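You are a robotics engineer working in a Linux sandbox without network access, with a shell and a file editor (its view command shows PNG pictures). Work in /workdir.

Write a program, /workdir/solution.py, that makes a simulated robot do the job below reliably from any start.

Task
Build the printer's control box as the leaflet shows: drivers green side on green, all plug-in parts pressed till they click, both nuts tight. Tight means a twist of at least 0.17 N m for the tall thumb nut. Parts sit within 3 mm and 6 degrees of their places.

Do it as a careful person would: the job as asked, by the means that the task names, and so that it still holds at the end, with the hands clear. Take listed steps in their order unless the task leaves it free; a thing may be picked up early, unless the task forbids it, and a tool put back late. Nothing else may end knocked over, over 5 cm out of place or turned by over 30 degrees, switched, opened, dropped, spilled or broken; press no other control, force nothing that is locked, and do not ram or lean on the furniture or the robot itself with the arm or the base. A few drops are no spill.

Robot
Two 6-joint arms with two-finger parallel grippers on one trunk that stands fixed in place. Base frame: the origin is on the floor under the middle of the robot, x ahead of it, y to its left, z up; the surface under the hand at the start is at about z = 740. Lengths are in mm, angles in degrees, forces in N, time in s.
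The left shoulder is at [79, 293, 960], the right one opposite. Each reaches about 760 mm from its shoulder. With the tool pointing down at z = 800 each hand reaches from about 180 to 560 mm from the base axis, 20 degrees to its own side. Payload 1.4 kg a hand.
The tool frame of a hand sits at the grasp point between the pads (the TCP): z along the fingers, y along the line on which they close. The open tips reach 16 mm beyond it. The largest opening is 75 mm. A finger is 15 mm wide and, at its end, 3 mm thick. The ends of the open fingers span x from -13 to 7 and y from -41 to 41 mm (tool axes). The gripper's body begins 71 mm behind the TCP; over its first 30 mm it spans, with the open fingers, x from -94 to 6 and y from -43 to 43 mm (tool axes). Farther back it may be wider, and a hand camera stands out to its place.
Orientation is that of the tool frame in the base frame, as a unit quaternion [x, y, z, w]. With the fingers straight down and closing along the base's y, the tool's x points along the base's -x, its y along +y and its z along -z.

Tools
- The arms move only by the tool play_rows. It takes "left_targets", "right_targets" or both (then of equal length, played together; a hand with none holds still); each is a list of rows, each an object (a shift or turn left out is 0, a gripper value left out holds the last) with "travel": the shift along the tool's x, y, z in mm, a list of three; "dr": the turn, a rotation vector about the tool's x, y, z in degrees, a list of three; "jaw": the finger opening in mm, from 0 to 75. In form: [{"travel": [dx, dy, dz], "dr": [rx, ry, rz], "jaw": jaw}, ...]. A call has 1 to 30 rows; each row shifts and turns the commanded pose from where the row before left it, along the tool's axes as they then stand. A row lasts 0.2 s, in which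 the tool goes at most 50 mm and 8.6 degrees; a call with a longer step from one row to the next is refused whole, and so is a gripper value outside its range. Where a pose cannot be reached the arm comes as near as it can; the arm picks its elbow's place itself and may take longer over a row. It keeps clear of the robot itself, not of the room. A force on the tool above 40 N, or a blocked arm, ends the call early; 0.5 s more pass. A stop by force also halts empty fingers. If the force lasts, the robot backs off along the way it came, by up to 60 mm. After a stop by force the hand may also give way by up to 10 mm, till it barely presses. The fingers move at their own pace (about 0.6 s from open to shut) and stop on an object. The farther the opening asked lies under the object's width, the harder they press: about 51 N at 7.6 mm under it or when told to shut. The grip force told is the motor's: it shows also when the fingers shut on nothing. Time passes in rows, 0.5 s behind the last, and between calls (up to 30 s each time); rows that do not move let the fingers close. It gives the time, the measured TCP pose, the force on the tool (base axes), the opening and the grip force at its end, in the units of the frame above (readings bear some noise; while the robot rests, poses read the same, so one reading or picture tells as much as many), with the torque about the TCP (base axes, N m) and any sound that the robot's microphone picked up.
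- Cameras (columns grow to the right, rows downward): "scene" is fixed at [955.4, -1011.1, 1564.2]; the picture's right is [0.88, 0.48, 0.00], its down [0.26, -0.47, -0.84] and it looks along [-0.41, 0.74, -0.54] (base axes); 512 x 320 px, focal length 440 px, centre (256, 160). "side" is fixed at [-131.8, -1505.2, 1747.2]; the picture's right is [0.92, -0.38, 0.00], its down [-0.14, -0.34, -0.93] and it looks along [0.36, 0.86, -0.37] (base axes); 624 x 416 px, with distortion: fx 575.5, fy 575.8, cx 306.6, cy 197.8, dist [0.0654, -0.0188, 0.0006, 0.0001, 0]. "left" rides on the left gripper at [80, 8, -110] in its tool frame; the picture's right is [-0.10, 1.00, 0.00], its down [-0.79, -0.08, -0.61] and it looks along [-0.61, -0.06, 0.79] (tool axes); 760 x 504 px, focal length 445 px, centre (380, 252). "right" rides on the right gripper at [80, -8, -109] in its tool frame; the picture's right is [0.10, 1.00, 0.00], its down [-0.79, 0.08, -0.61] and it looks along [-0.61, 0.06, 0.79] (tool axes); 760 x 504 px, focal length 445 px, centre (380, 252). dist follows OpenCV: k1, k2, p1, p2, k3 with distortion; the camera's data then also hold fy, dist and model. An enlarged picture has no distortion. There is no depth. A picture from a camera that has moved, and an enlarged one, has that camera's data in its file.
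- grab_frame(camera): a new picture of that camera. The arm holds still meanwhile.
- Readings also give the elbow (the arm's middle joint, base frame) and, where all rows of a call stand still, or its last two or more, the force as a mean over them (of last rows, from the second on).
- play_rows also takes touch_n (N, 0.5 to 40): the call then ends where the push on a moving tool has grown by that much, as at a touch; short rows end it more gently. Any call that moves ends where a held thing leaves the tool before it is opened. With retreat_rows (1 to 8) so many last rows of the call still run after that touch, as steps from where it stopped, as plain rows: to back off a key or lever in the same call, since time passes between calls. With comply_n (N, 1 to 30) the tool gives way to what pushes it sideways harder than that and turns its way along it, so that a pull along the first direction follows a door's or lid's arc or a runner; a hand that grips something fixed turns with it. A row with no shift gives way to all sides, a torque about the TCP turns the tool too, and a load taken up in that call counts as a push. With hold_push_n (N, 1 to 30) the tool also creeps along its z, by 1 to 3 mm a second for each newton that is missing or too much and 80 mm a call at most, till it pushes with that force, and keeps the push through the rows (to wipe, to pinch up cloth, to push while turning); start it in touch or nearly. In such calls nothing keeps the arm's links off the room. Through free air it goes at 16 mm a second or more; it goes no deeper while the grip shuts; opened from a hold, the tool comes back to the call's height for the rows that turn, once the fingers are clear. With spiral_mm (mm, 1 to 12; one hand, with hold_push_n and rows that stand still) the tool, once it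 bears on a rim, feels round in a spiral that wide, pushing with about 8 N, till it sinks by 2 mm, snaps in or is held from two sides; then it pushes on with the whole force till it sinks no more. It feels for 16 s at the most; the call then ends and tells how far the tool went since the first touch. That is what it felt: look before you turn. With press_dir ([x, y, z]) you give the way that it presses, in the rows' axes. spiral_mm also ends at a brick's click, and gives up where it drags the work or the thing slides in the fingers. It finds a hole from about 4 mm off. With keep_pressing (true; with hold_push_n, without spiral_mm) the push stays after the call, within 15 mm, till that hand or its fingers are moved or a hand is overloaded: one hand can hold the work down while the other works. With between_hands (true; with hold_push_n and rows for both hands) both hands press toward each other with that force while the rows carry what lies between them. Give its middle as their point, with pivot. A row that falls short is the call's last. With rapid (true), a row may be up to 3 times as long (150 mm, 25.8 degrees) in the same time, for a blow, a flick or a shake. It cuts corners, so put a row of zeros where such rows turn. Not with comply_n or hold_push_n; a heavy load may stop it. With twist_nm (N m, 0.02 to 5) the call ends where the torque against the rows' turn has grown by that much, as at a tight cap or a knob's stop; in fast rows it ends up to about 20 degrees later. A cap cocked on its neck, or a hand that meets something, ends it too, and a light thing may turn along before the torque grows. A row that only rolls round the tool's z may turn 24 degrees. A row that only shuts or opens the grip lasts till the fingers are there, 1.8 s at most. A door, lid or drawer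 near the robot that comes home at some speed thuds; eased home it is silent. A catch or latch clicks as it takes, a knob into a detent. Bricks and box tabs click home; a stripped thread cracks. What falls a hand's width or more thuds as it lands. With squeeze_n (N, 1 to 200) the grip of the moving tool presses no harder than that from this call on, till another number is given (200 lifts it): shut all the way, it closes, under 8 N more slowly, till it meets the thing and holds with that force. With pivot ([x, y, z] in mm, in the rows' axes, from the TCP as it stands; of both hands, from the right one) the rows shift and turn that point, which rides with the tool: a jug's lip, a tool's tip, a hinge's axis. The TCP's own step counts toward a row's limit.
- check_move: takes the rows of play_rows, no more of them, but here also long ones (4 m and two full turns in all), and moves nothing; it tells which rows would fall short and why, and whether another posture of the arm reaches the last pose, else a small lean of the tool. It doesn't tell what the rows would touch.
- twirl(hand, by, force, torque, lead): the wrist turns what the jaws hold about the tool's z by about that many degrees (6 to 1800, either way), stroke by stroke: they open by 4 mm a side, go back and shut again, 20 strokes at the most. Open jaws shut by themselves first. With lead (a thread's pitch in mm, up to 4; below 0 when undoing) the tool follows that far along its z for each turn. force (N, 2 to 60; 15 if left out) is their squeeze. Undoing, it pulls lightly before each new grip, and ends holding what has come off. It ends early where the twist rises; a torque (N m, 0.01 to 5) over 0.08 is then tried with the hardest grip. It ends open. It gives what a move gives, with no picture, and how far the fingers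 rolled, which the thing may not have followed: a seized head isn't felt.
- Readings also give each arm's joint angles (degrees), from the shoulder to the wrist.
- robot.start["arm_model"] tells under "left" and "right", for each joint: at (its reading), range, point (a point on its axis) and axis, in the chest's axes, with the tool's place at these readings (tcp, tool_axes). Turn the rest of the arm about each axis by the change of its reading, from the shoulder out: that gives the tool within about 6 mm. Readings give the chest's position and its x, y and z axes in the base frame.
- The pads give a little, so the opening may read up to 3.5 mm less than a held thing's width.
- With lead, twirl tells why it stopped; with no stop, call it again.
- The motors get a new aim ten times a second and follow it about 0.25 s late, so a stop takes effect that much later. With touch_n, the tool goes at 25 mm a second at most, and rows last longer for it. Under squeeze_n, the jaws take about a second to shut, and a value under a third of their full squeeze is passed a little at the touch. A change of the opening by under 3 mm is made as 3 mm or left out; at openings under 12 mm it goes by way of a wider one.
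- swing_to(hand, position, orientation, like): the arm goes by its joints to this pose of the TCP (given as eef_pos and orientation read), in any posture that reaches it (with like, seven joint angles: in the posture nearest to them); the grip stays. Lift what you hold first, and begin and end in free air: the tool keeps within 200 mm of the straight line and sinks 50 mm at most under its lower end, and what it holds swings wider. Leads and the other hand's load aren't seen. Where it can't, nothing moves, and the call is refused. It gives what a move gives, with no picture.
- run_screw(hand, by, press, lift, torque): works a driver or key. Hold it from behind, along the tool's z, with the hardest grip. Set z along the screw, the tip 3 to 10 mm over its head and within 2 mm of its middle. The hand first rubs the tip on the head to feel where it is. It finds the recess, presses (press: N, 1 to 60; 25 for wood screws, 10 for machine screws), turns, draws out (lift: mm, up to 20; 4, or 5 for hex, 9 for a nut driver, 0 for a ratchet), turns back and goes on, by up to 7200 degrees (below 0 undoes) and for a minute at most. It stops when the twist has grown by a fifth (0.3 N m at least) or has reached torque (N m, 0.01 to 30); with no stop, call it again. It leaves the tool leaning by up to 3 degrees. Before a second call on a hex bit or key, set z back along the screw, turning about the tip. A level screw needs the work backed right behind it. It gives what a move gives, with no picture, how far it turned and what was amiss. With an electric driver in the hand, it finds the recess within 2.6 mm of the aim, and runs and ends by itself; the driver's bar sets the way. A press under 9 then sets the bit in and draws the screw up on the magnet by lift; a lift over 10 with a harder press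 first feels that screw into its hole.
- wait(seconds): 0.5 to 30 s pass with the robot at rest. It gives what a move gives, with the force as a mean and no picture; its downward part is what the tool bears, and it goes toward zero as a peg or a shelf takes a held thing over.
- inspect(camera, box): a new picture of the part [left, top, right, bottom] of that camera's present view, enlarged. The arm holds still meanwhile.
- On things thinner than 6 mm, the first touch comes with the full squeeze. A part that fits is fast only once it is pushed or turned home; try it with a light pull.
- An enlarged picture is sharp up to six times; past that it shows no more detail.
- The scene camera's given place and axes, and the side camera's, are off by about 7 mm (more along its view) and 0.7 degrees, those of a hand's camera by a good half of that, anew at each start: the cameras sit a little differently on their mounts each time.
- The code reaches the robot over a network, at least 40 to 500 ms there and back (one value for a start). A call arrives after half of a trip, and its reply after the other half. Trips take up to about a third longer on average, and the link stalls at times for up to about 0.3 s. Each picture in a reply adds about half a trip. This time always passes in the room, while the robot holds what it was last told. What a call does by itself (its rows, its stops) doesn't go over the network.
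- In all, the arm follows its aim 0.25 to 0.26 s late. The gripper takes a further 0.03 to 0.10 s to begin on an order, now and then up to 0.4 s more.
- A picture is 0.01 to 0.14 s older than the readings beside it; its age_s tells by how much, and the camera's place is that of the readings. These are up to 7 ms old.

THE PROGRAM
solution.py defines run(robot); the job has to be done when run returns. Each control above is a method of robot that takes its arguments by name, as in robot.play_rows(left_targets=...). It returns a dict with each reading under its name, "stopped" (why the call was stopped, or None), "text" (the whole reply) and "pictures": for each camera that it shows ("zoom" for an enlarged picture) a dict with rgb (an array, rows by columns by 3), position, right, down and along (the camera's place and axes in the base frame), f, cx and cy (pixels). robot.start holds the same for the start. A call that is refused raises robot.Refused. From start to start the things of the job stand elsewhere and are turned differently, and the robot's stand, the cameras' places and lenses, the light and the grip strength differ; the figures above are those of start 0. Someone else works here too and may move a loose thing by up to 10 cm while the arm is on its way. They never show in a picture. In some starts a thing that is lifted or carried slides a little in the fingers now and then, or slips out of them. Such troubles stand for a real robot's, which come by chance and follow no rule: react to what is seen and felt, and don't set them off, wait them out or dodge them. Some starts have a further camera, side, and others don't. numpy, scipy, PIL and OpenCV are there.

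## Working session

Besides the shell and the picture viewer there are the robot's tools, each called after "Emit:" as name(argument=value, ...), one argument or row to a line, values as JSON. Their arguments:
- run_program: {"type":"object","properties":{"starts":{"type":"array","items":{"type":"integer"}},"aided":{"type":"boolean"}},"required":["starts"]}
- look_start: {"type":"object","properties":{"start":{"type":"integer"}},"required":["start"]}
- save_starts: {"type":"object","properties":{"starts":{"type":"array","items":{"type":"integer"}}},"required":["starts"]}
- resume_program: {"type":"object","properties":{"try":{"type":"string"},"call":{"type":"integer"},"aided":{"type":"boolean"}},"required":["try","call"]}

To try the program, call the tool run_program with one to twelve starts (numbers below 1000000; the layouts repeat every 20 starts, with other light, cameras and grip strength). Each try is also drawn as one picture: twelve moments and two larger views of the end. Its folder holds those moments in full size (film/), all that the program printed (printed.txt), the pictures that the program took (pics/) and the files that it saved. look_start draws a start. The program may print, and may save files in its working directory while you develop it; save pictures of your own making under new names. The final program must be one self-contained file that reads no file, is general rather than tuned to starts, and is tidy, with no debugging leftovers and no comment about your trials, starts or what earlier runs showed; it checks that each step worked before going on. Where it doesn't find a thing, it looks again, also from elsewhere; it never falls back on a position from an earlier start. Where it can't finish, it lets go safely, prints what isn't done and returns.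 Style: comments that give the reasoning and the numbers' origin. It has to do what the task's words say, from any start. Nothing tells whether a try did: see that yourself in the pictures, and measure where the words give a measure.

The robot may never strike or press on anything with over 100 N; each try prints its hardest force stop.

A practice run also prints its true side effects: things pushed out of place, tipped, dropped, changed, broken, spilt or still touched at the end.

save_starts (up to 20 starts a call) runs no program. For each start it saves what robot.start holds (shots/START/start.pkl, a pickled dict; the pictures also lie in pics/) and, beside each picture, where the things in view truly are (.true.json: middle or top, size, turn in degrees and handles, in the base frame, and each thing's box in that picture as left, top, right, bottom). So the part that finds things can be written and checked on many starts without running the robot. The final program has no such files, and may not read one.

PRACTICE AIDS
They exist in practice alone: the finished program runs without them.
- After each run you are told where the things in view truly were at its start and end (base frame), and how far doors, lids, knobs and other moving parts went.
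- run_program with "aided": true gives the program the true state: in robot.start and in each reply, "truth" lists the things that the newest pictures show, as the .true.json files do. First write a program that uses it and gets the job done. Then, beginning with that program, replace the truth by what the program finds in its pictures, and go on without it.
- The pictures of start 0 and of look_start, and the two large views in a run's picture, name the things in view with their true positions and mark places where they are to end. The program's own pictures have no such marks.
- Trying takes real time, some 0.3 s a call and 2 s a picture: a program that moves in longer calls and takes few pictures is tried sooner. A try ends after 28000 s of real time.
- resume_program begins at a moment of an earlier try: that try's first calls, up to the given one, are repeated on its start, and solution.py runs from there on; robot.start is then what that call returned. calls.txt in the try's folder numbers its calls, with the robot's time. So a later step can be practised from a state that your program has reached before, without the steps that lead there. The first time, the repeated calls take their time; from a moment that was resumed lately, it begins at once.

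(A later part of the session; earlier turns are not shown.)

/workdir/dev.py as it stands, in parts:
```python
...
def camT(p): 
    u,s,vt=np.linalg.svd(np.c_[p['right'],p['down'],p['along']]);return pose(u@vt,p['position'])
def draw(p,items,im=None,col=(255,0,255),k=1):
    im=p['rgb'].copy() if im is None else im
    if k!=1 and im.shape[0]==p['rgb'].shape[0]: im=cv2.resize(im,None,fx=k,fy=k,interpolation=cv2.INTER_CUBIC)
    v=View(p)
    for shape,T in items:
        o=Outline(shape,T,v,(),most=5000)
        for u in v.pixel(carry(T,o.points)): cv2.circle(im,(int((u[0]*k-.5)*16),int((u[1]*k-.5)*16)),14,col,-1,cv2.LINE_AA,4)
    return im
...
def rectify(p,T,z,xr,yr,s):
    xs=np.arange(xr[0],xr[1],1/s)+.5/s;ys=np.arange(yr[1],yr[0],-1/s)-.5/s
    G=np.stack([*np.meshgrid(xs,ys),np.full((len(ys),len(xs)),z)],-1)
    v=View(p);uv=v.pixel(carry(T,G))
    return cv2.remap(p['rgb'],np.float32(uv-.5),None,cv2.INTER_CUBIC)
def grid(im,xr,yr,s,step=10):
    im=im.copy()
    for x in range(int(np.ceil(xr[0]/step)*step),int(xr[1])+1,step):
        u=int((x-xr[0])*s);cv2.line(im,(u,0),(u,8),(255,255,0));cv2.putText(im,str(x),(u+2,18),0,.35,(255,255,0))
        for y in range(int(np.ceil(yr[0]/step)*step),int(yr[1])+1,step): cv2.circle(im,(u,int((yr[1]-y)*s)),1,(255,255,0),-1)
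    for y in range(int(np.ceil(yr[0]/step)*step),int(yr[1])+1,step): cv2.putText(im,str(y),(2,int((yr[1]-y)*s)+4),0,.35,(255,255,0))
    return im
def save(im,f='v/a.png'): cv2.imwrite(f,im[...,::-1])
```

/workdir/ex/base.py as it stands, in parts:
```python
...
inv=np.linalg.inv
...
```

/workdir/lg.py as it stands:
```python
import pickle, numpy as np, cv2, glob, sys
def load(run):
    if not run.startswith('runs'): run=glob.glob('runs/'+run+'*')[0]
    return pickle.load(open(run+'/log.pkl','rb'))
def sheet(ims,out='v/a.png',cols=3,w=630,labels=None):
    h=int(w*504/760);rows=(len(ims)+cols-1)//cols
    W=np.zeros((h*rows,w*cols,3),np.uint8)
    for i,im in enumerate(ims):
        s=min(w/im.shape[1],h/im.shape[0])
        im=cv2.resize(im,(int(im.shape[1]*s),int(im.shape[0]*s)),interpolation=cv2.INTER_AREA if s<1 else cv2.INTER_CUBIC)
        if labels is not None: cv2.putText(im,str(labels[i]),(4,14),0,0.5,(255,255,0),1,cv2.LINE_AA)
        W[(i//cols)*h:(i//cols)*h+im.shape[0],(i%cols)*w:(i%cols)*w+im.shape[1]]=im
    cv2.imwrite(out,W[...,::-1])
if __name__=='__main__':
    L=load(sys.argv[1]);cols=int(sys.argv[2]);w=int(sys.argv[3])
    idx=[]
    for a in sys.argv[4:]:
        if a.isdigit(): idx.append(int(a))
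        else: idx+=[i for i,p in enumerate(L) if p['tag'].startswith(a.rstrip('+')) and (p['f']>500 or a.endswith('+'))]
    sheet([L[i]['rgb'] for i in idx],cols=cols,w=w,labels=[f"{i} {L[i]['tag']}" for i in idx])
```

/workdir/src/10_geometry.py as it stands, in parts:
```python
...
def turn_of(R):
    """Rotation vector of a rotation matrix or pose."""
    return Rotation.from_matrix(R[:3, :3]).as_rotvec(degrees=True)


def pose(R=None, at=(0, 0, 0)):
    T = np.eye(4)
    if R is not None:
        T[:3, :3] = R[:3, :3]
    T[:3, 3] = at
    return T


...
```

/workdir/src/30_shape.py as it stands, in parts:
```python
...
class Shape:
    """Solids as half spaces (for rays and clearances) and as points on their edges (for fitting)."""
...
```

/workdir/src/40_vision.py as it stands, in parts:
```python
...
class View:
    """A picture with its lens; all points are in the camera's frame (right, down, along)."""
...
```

Emit:
run_program(
  starts=[19],
)

```text
start 19: the program ran to its end; ended at 127 s after 50 calls; force stops 0; side effects: none; picture: runs/007_start19/film.png
truly, at the start (base frame, mm): controller case middle [449.0, 147.0, 754.0], turned 9.0 degrees; controller card middle [472.0, -64.0, 764.0], turned -66.0 degrees; fan hood middle [311.0, 480.0, 768.0], turned -101.0 degrees; motor driver middle [469.0, -176.0, 758.0], turned 173.0 degrees; motor driver middle [338.0, -251.0, 757.0], turned -70.0 degrees; motor driver middle [380.0, -224.0, 757.0], turned -54.0 degrees; motor driver middle [425.0, -244.0, 758.0], turned 159.0 degrees; flat fuse middle [347.0, -18.0, 749.0], turned -13.0 degrees; terminal block middle [510.0, -170.0, 750.0], turned 90.0 degrees; tall thumb nut middle [467.0, 380.0, 756.0], turned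 -53.0 degrees; tall thumb nut middle [437.0, 295.0, 755.0], turned -91.0 degrees; circuit parts board middle [410.0, -130.0, 747.0], turned -90.0 degrees; fan hood board middle [391.0, 435.0, 743.0], turned -91.0 degrees
truly, at the end (base frame, mm): controller case middle [449.0, 147.0, 754.0], turned 9.0 degrees; controller card middle [472.0, -64.0, 764.0], turned -66.0 degrees; fan hood middle [311.0, 480.0, 768.0], turned -101.0 degrees; motor driver middle [469.0, -176.0, 758.0], turned 173.0 degrees; motor driver middle [338.0, -251.0, 757.0], turned -70.0 degrees; motor driver middle [380.0, -224.0, 757.0], turned -54.0 degrees; motor driver middle [425.0, -244.0, 758.0], turned 159.0 degrees; flat fuse middle [347.0, -18.0, 749.0], turned -13.0 degrees; terminal block middle [510.0, -170.0, 750.0], turned 90.0 degrees; tall thumb nut middle [467.0, 380.0, 756.0], turned -53.0 degrees; tall thumb nut middle [437.0, 295.0, 755.0], turned -91.0 degrees; circuit parts board middle [410.0, -130.0, 747.0], turned -90.0 degrees; fan hood board middle [391.0, 435.0, 743.0], turned -91.0 degrees; control box leaflet middle [753.0, 71.0, 873.0], turned -99.0 degrees
] q [ 41.58  -3.66 116.41  34.37  79.94 -15.12] ['head pan, tilt: [15.3, 60.5]']
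left err [ 1.9 -0.9  0. ] [-0.34 -0.23 -0.92] None 50.8 F [0.1, -0.3, -0.2] q [ -0.     2.56 101.98  75.46  90.    -0.  ] ['head pan, tilt: [15.3, 60.5]']
right err [1.57 2.3  2.21] [ 0.66  0.23 -0.54] None 54.7 F [-0.1, -0.1, 0.8] q [ 46.6   30.48 112.24   6.92  63.56 -57.45] ['head pan, tilt: [15.3, 60.5]']
left err [ 0.47  1.4  -1.75] [0.62 0.51 0.75] None 59.5 F [0.0, 0.6, 0.3] q [ 30.38 -15.48 126.73  38.05  73.19 -25.97] ['head pan, tilt: [15.3, 60.5]']
left err [ 2.3 -1.7 -1.2] [-0.69 -0.69 -0.69] None 65.2 F [-0.9, 0.4, 0.1] q [ -0.     2.56 101.98  75.46  90.    -0.  ] ['head pan, tilt: [15.3, 60.5]']
right err [ 0.35 -1.36 -2.3 ] [-0.45 -0.55  0.7 ] None 71.8 F [1.7, 1.2, -0.7] q [29.04 39.71 96.78 42.71 46.67 76.58] ['head pan, tilt: [15.3, 60.5]']
left err [-0.46  1.12 -0.51] [0.18 0.61 0.74] None 75.3 F [-0.3, 0.6, 1.0] q [ 49.01  -1.95 105.45  47.29  94.65   8.25] ['head pan, tilt: [15.3, 60.5]']
left err [ 3.7 -0.1  0.2] [ 0.46 -0.46 -0.34] None 79.7 F [-1.0, -0.3, -1.9] q [ -0.     2.56 101.98  75.46  90.    -0.  ] ['head pan, tilt: [15.3, 60.5]']
perp 48.90886386782893 48.632202964512274
right err [-0.2  0.6  1.5] [ 0.15  0.9  -0.68] None 85.0 F [1.2, 0.6, 0.2] q [ 36.28   8.51 101.79  39.09  55.25 -43.93] ['head pan, tilt: [15.3, 60.5]']
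left err [-0.9  0.7  1. ] [ 0.08  0.23 -0.34] None 89.0 F [0.0, 0.9, -0.8] q [21.08 10.91 93.42 55.89 48.72 28.6 ] ['head pan, tilt: [15.3, 60.5]']
every row is in reach
[ 336.7   30.2 1006.1] None [0.3, 3.2, 2.6] ['head pan, tilt: [15.3, 60.5]']
[335.5  23.7 999.6] None [-0.5, 2.9, 2.4] ['head pan, tilt: [15.3, 60.5]']
[334.5  17.5 992.3] None [0.5, 5.3, 4.9] ['head pan, tilt: [15.3, 60.5]']
[334.1  11.7 985.4] None [0.3, 8.2, 6.0] ['head pan, tilt: [15.3, 60.5]']
opp 22.17667426391806 15.93035283049744
right err [1.4 3.  3.9] [ 0.86 -0.52  0.52] None 106.5 F [-0.8, -0.5, 0.4] q [ 24.18  11.49 142.8  -64.29  24.18   0.  ] ['head pan, tilt: [15.3, 60.5]']
left err [ 0.5 -1.1  1.1] [-0.16 -0.49  0.49] None 116.4 F [-0.6, 0.4, 1.8] q [  9.75  24.8  139.51 -74.31   9.75  90.  ] ['head pan, tilt: [15.3, 60.5]']
every row is in reach
[339.   37.  982.3] None [-1.2, 1.1, -0.7] ['head pan, tilt: [15.3, 60.5]']
[338.5  27.2 982.6] None [-1.2, 0.4, -0.1] ['head pan, tilt: [15.3, 60.5]']
[338.6  17.1 983.1] None [-1.3, 0.8, 0.5] ['head pan, tilt: [15.3, 60.5]']
[338.3   7.6 983.1] None [0.1, -0.3, 0.1] ['head pan, tilt: [15.3, 60.5]']
```

```bash
cd /workdir && python - <<'E'
from lg import *
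L=load('007')
print([(i,p['tag']) for i,p in enumerate(L)])
sheet([L[i]['rgb'] for i in (1,3,5,7,0,2)],cols=2,w=950)
sheet([L[i]['rgb'] for i in (8,10,11,12,15,16,17)],cols=3,w=630,out='v/b.png')
E
```

```text
[(0, 'f0'), (1, 'f0'), (2, 'f1'), (3, 'f1'), (4, 'f2'), (5, 'f2'), (6, 'f3'), (7, 'f3'), (8, 'perp'), (9, 'perp'), (10, 'perp'), (11, 'perp'), (12, 'perp'), (13, 'opp'), (14, 'opp'), (15, 'opp'), (16, 'opp'), (17, 'opp')]
```

View /workdir/v/a.png

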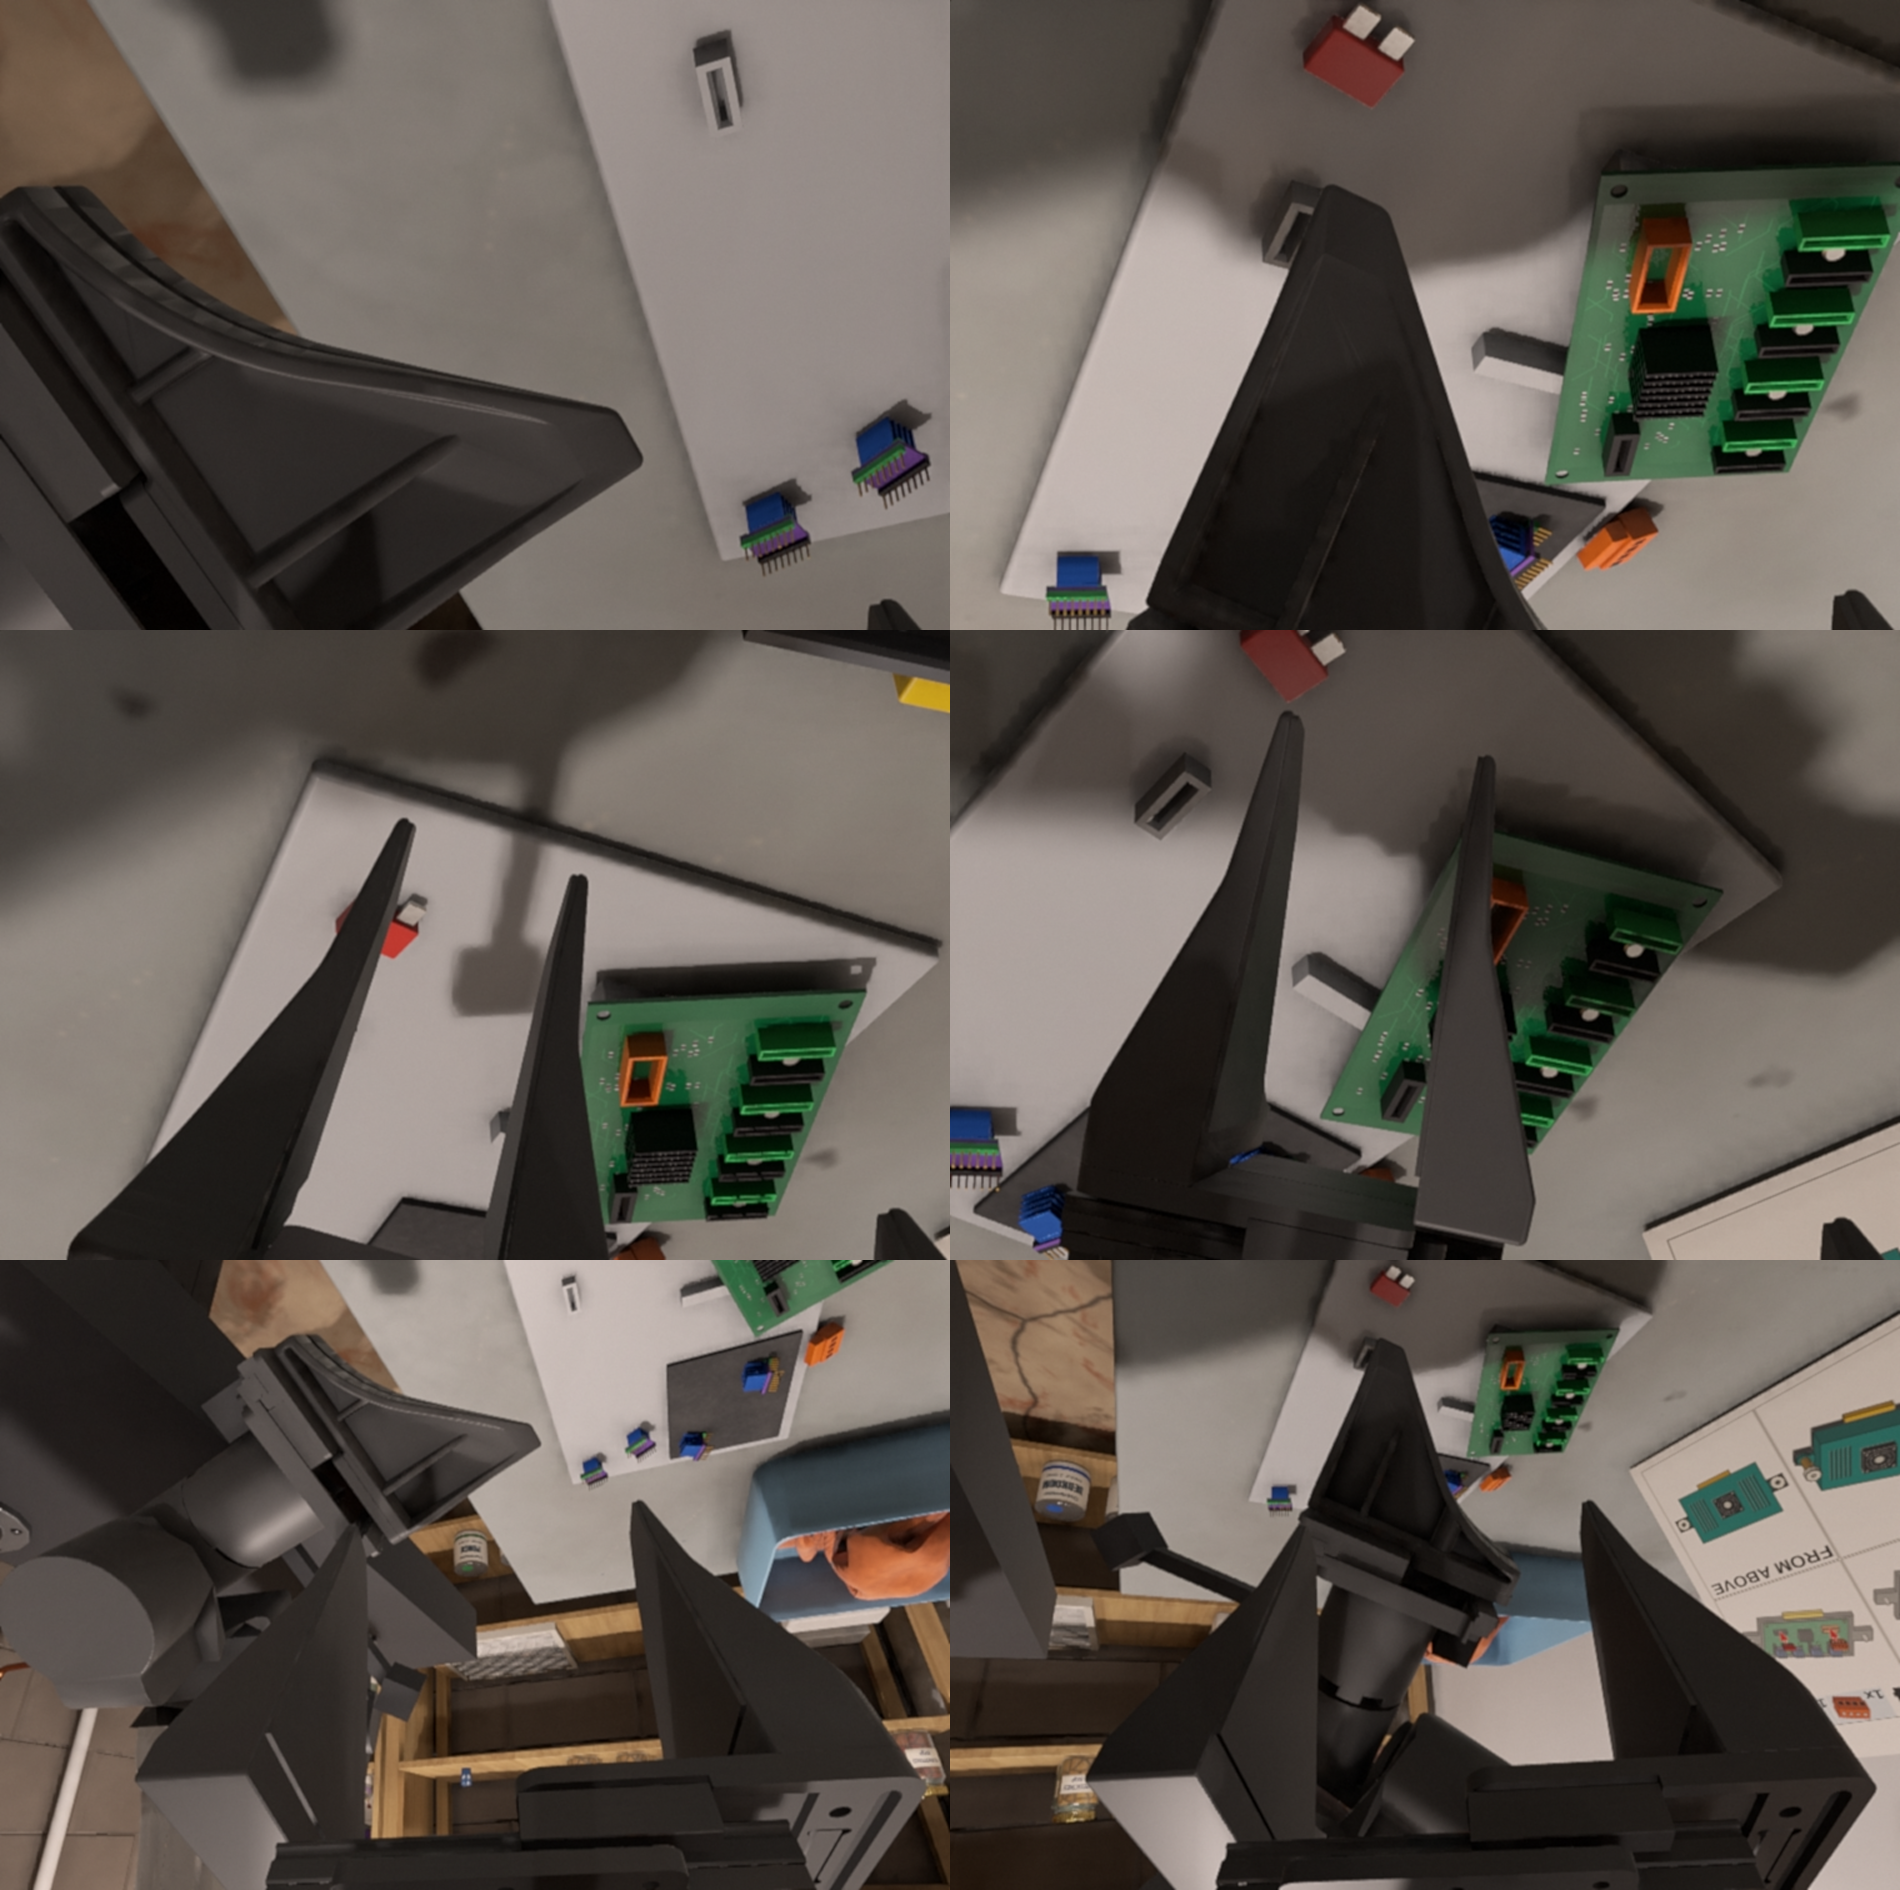

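View /workdir/v/b.png

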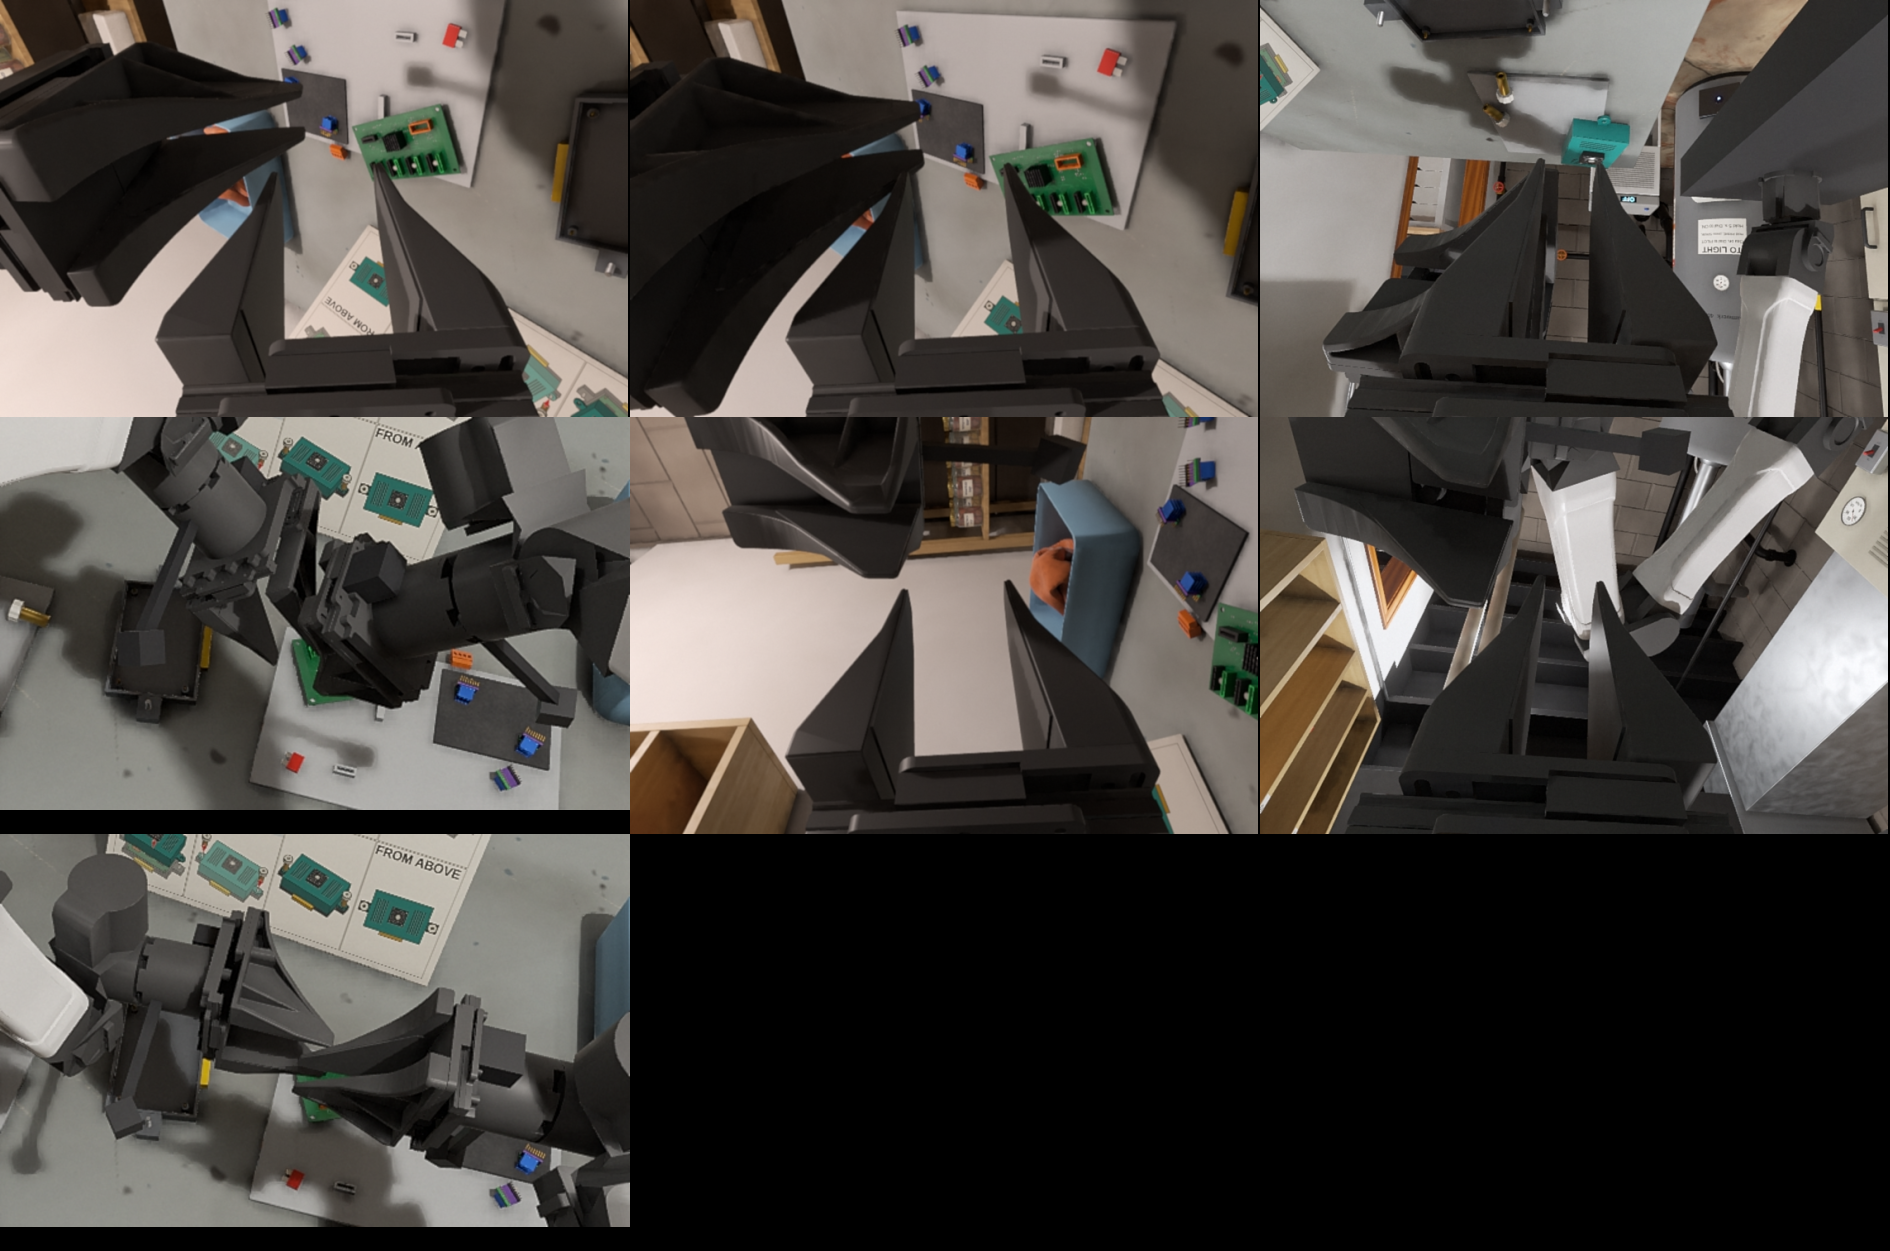

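```bash
cd /workdir && cat > /tmp/f1.py <<'E'
import sys;sys.path.insert(0,'/workdir')
from models_dev import *
L=load('007')
def toolT(p,h): return pose(Rotation.from_quat(p['read'][h+'_orientation']).as_matrix(),p['read'][h+'_eef_pos'])
ims=[]
for i,A in ((0,np.c_[X,Z,-Y]),(1,np.c_[X,Z,-Y]),(2,np.c_[X,Z,-Y]),(3,np.c_[X,Z,-Y]),(5,np.c_[Y,Z,X]),(7,np.c_[Y,Z,X])):
    p=L[i];T=inv(camT(p))@toolT(p,'right')@pose(A)
    xr=(-120,40) if i<4 else (-80,80)
    ims.append(grid(cv2.convertScaleAbs(rectify(p,T,0,xr,(-110,50),4),alpha=1.6),xr,(-110,50),4))
save(np.vstack([np.hstack(ims[:3]),np.hstack(ims[3:])]))
E
python /tmp/f1.py
```

```text
(no output)
```

View /workdir/v/a.png

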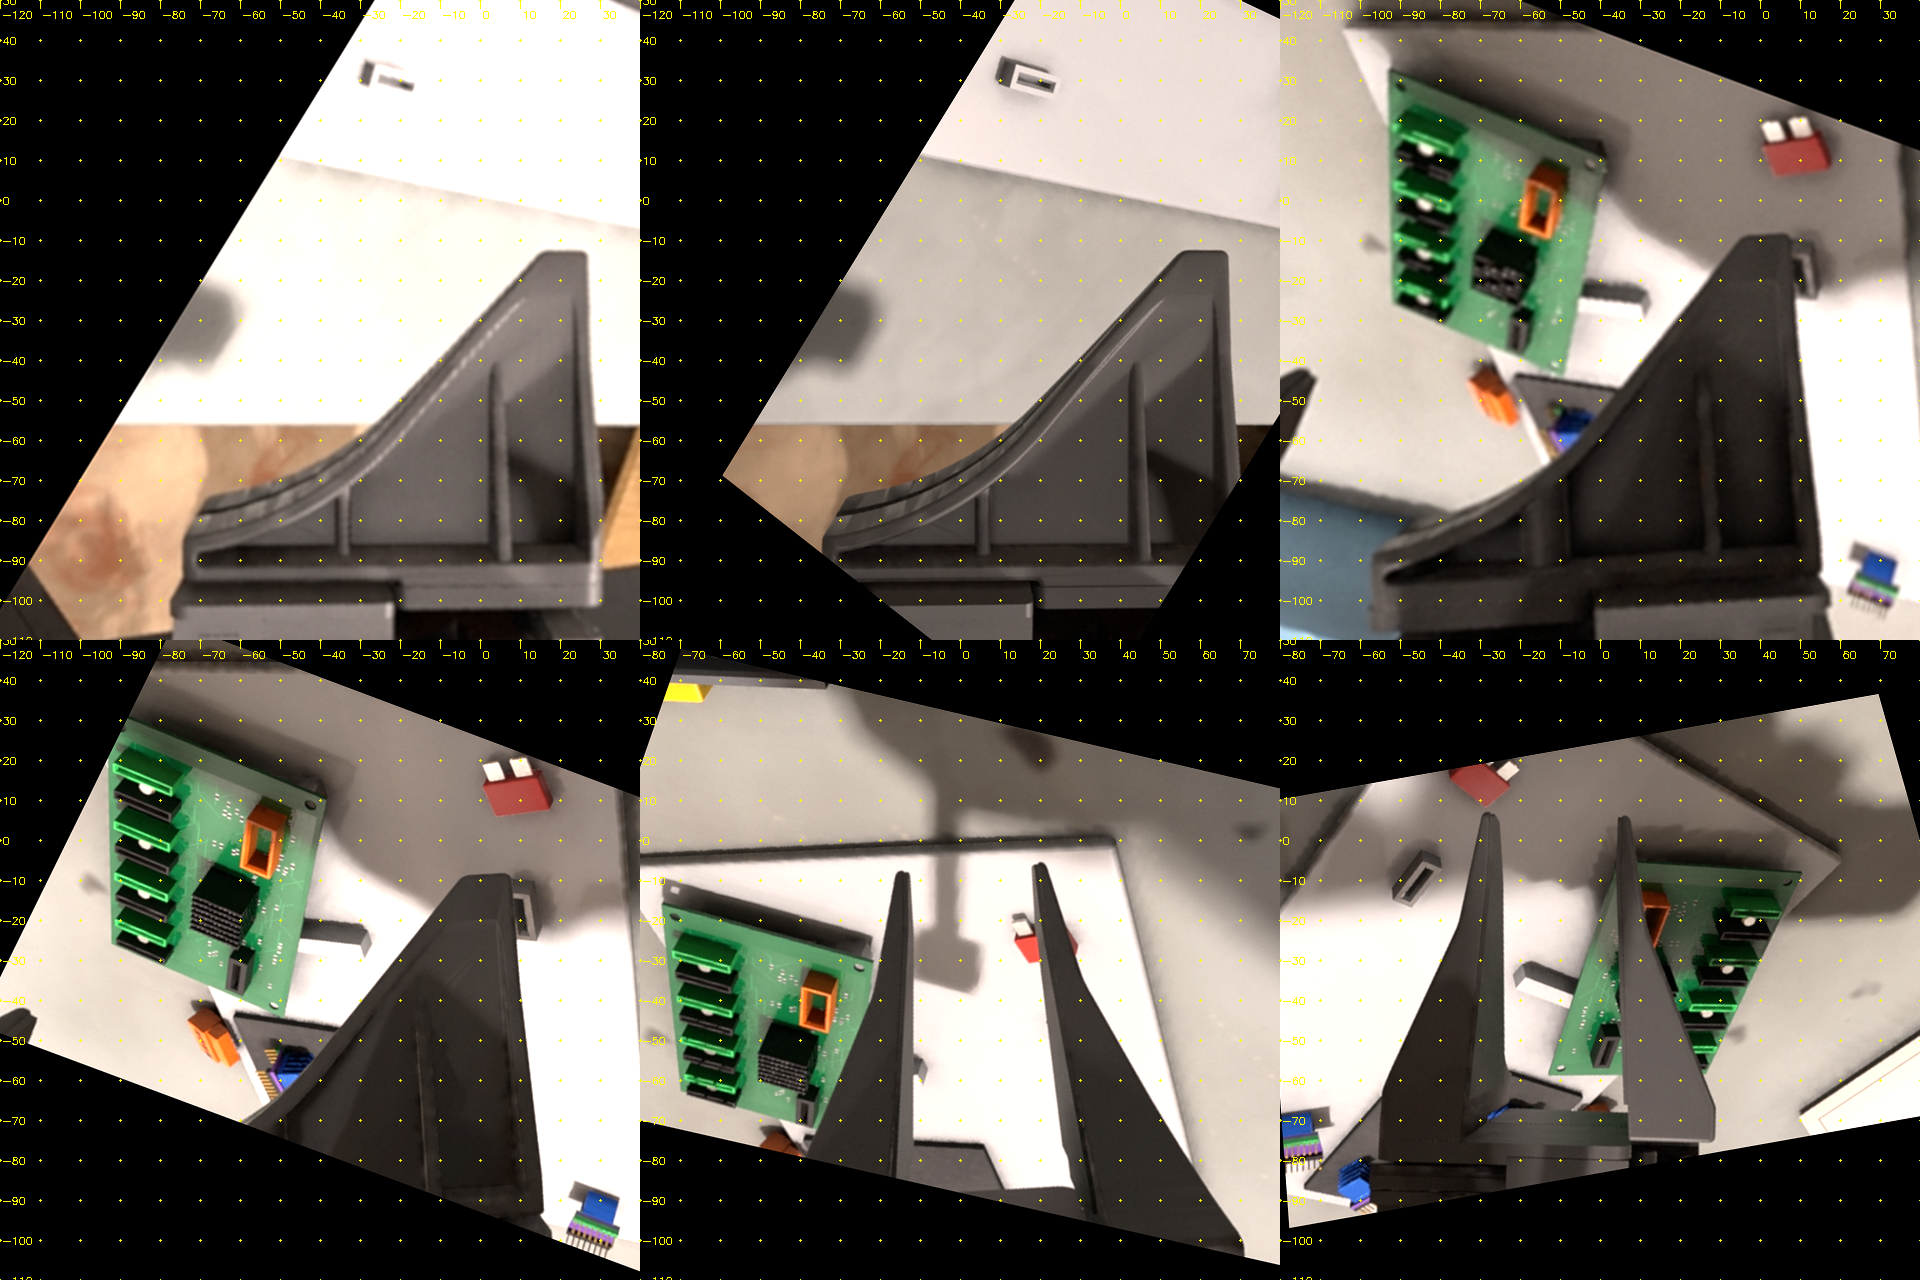

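```bash
cd /workdir && cat >> models_dev.py <<'E'
def fingers(opening=75,xa=7,a0=-3.5,t0=2.4,r=1.2,z1=-10,a1=-28,t1=7,z2=-35,a2=-53,t2=15,z3=-58,a3=-94,t3=23,xb=7,g=0):
    S=[]
    for s in(-1,1):
        def st(z,lo,hi,t): return [[x,s*(opening/2+g+y),z] for x in(lo,hi) for y in(0,t)]
        f=lambda z: xa+(xb-xa)*(16-z)/87
        A=st(16,a0+.3*r,xa-r,t0-.3)+st(16-r,a0-r,xa,t0+.2);B=st(z1,a1,f(z1),t1);C=st(z2,a2,f(z2),t2);D=st(z3,a3,f(z3),t3);E=st(-71,a3,xb,t3)
        S+=[(BLACK,np.array(A+B,float)),(BLACK,np.array(B+C,float)),(BLACK,np.array(C+D+E,float))]
    return S
def toolT(p,h): return pose(Rotation.from_quat(p['read'][h+'_orientation']).as_matrix(),p['read'][h+'_eef_pos'])
E
cat > /tmp/f2.py <<'E'
import sys;sys.path.insert(0,'/workdir')
from models_dev import *
L=load('006');ims=[]
for i in (0,1,3,5,7,9,11,13,15):
    p=L[i];h=p['cam'];T=inv(camT(p))@toolT(p,h);w=p['read'][h+'_grip_width']
    sh=Shape(fingers(w),1.0)
    F=fit(sh,T,[View(p)],5,doubt=(4,.5));d=inv(T)@F.T;print(i,w,F.quality,d[:3,3],turn_of(d),inv(T)[:3,3])
    ims.append(draw(p,[(sh,F.T)],cv2.convertScaleAbs(p['rgb'],alpha=1.7)))
sheet(ims,cols=3,w=660)
E
python /tmp/f2.py
```

```text
0 75.0 0.30227588885783907 [-2.59  3.64  1.86] [ 0.07 -0.35 -0.01] [  80.48    7.51 -108.25]
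1 75.0 0.30269084016594033 [-2.73  3.02  0.95] [ 0.15 -0.1  -0.18] [  80.48    7.51 -108.25]
3 40.0 0.2597800519279625 [-3.25  4.57  1.2 ] [-0.15 -0.06  0.09] [  80.5     7.45 -108.25]
5 20.1 0.3132497627025035 [-1.68  4.67 -0.18] [-0.24 -0.09  0.16] [  80.5     7.45 -108.25]
7 0.0 0.3030296033997936 [-1.77  5.04  0.04] [-0.2  -0.03  0.09] [  80.5     7.45 -108.25]
9 75.0 0.45898499248035524 [-1.39 -1.99  0.04] [-0.18 -0.1   0.28] [  78.86   -7.79 -109.68]
11 40.0 0.426559541222805 [-1.17 -2.12 -0.09] [-0.22 -0.13  0.15] [  78.86   -7.89 -109.68]
13 20.1 0.34609084064074214 [-0.53 -2.2  -0.95] [-0.04 -0.08  0.08] [  78.96   -7.89 -109.68]
15 0.0 0.3360655296506938 [-1.29 -2.79 -0.56] [ 0.05 -0.02 -0.04] [  78.96   -7.89 -109.68]
```

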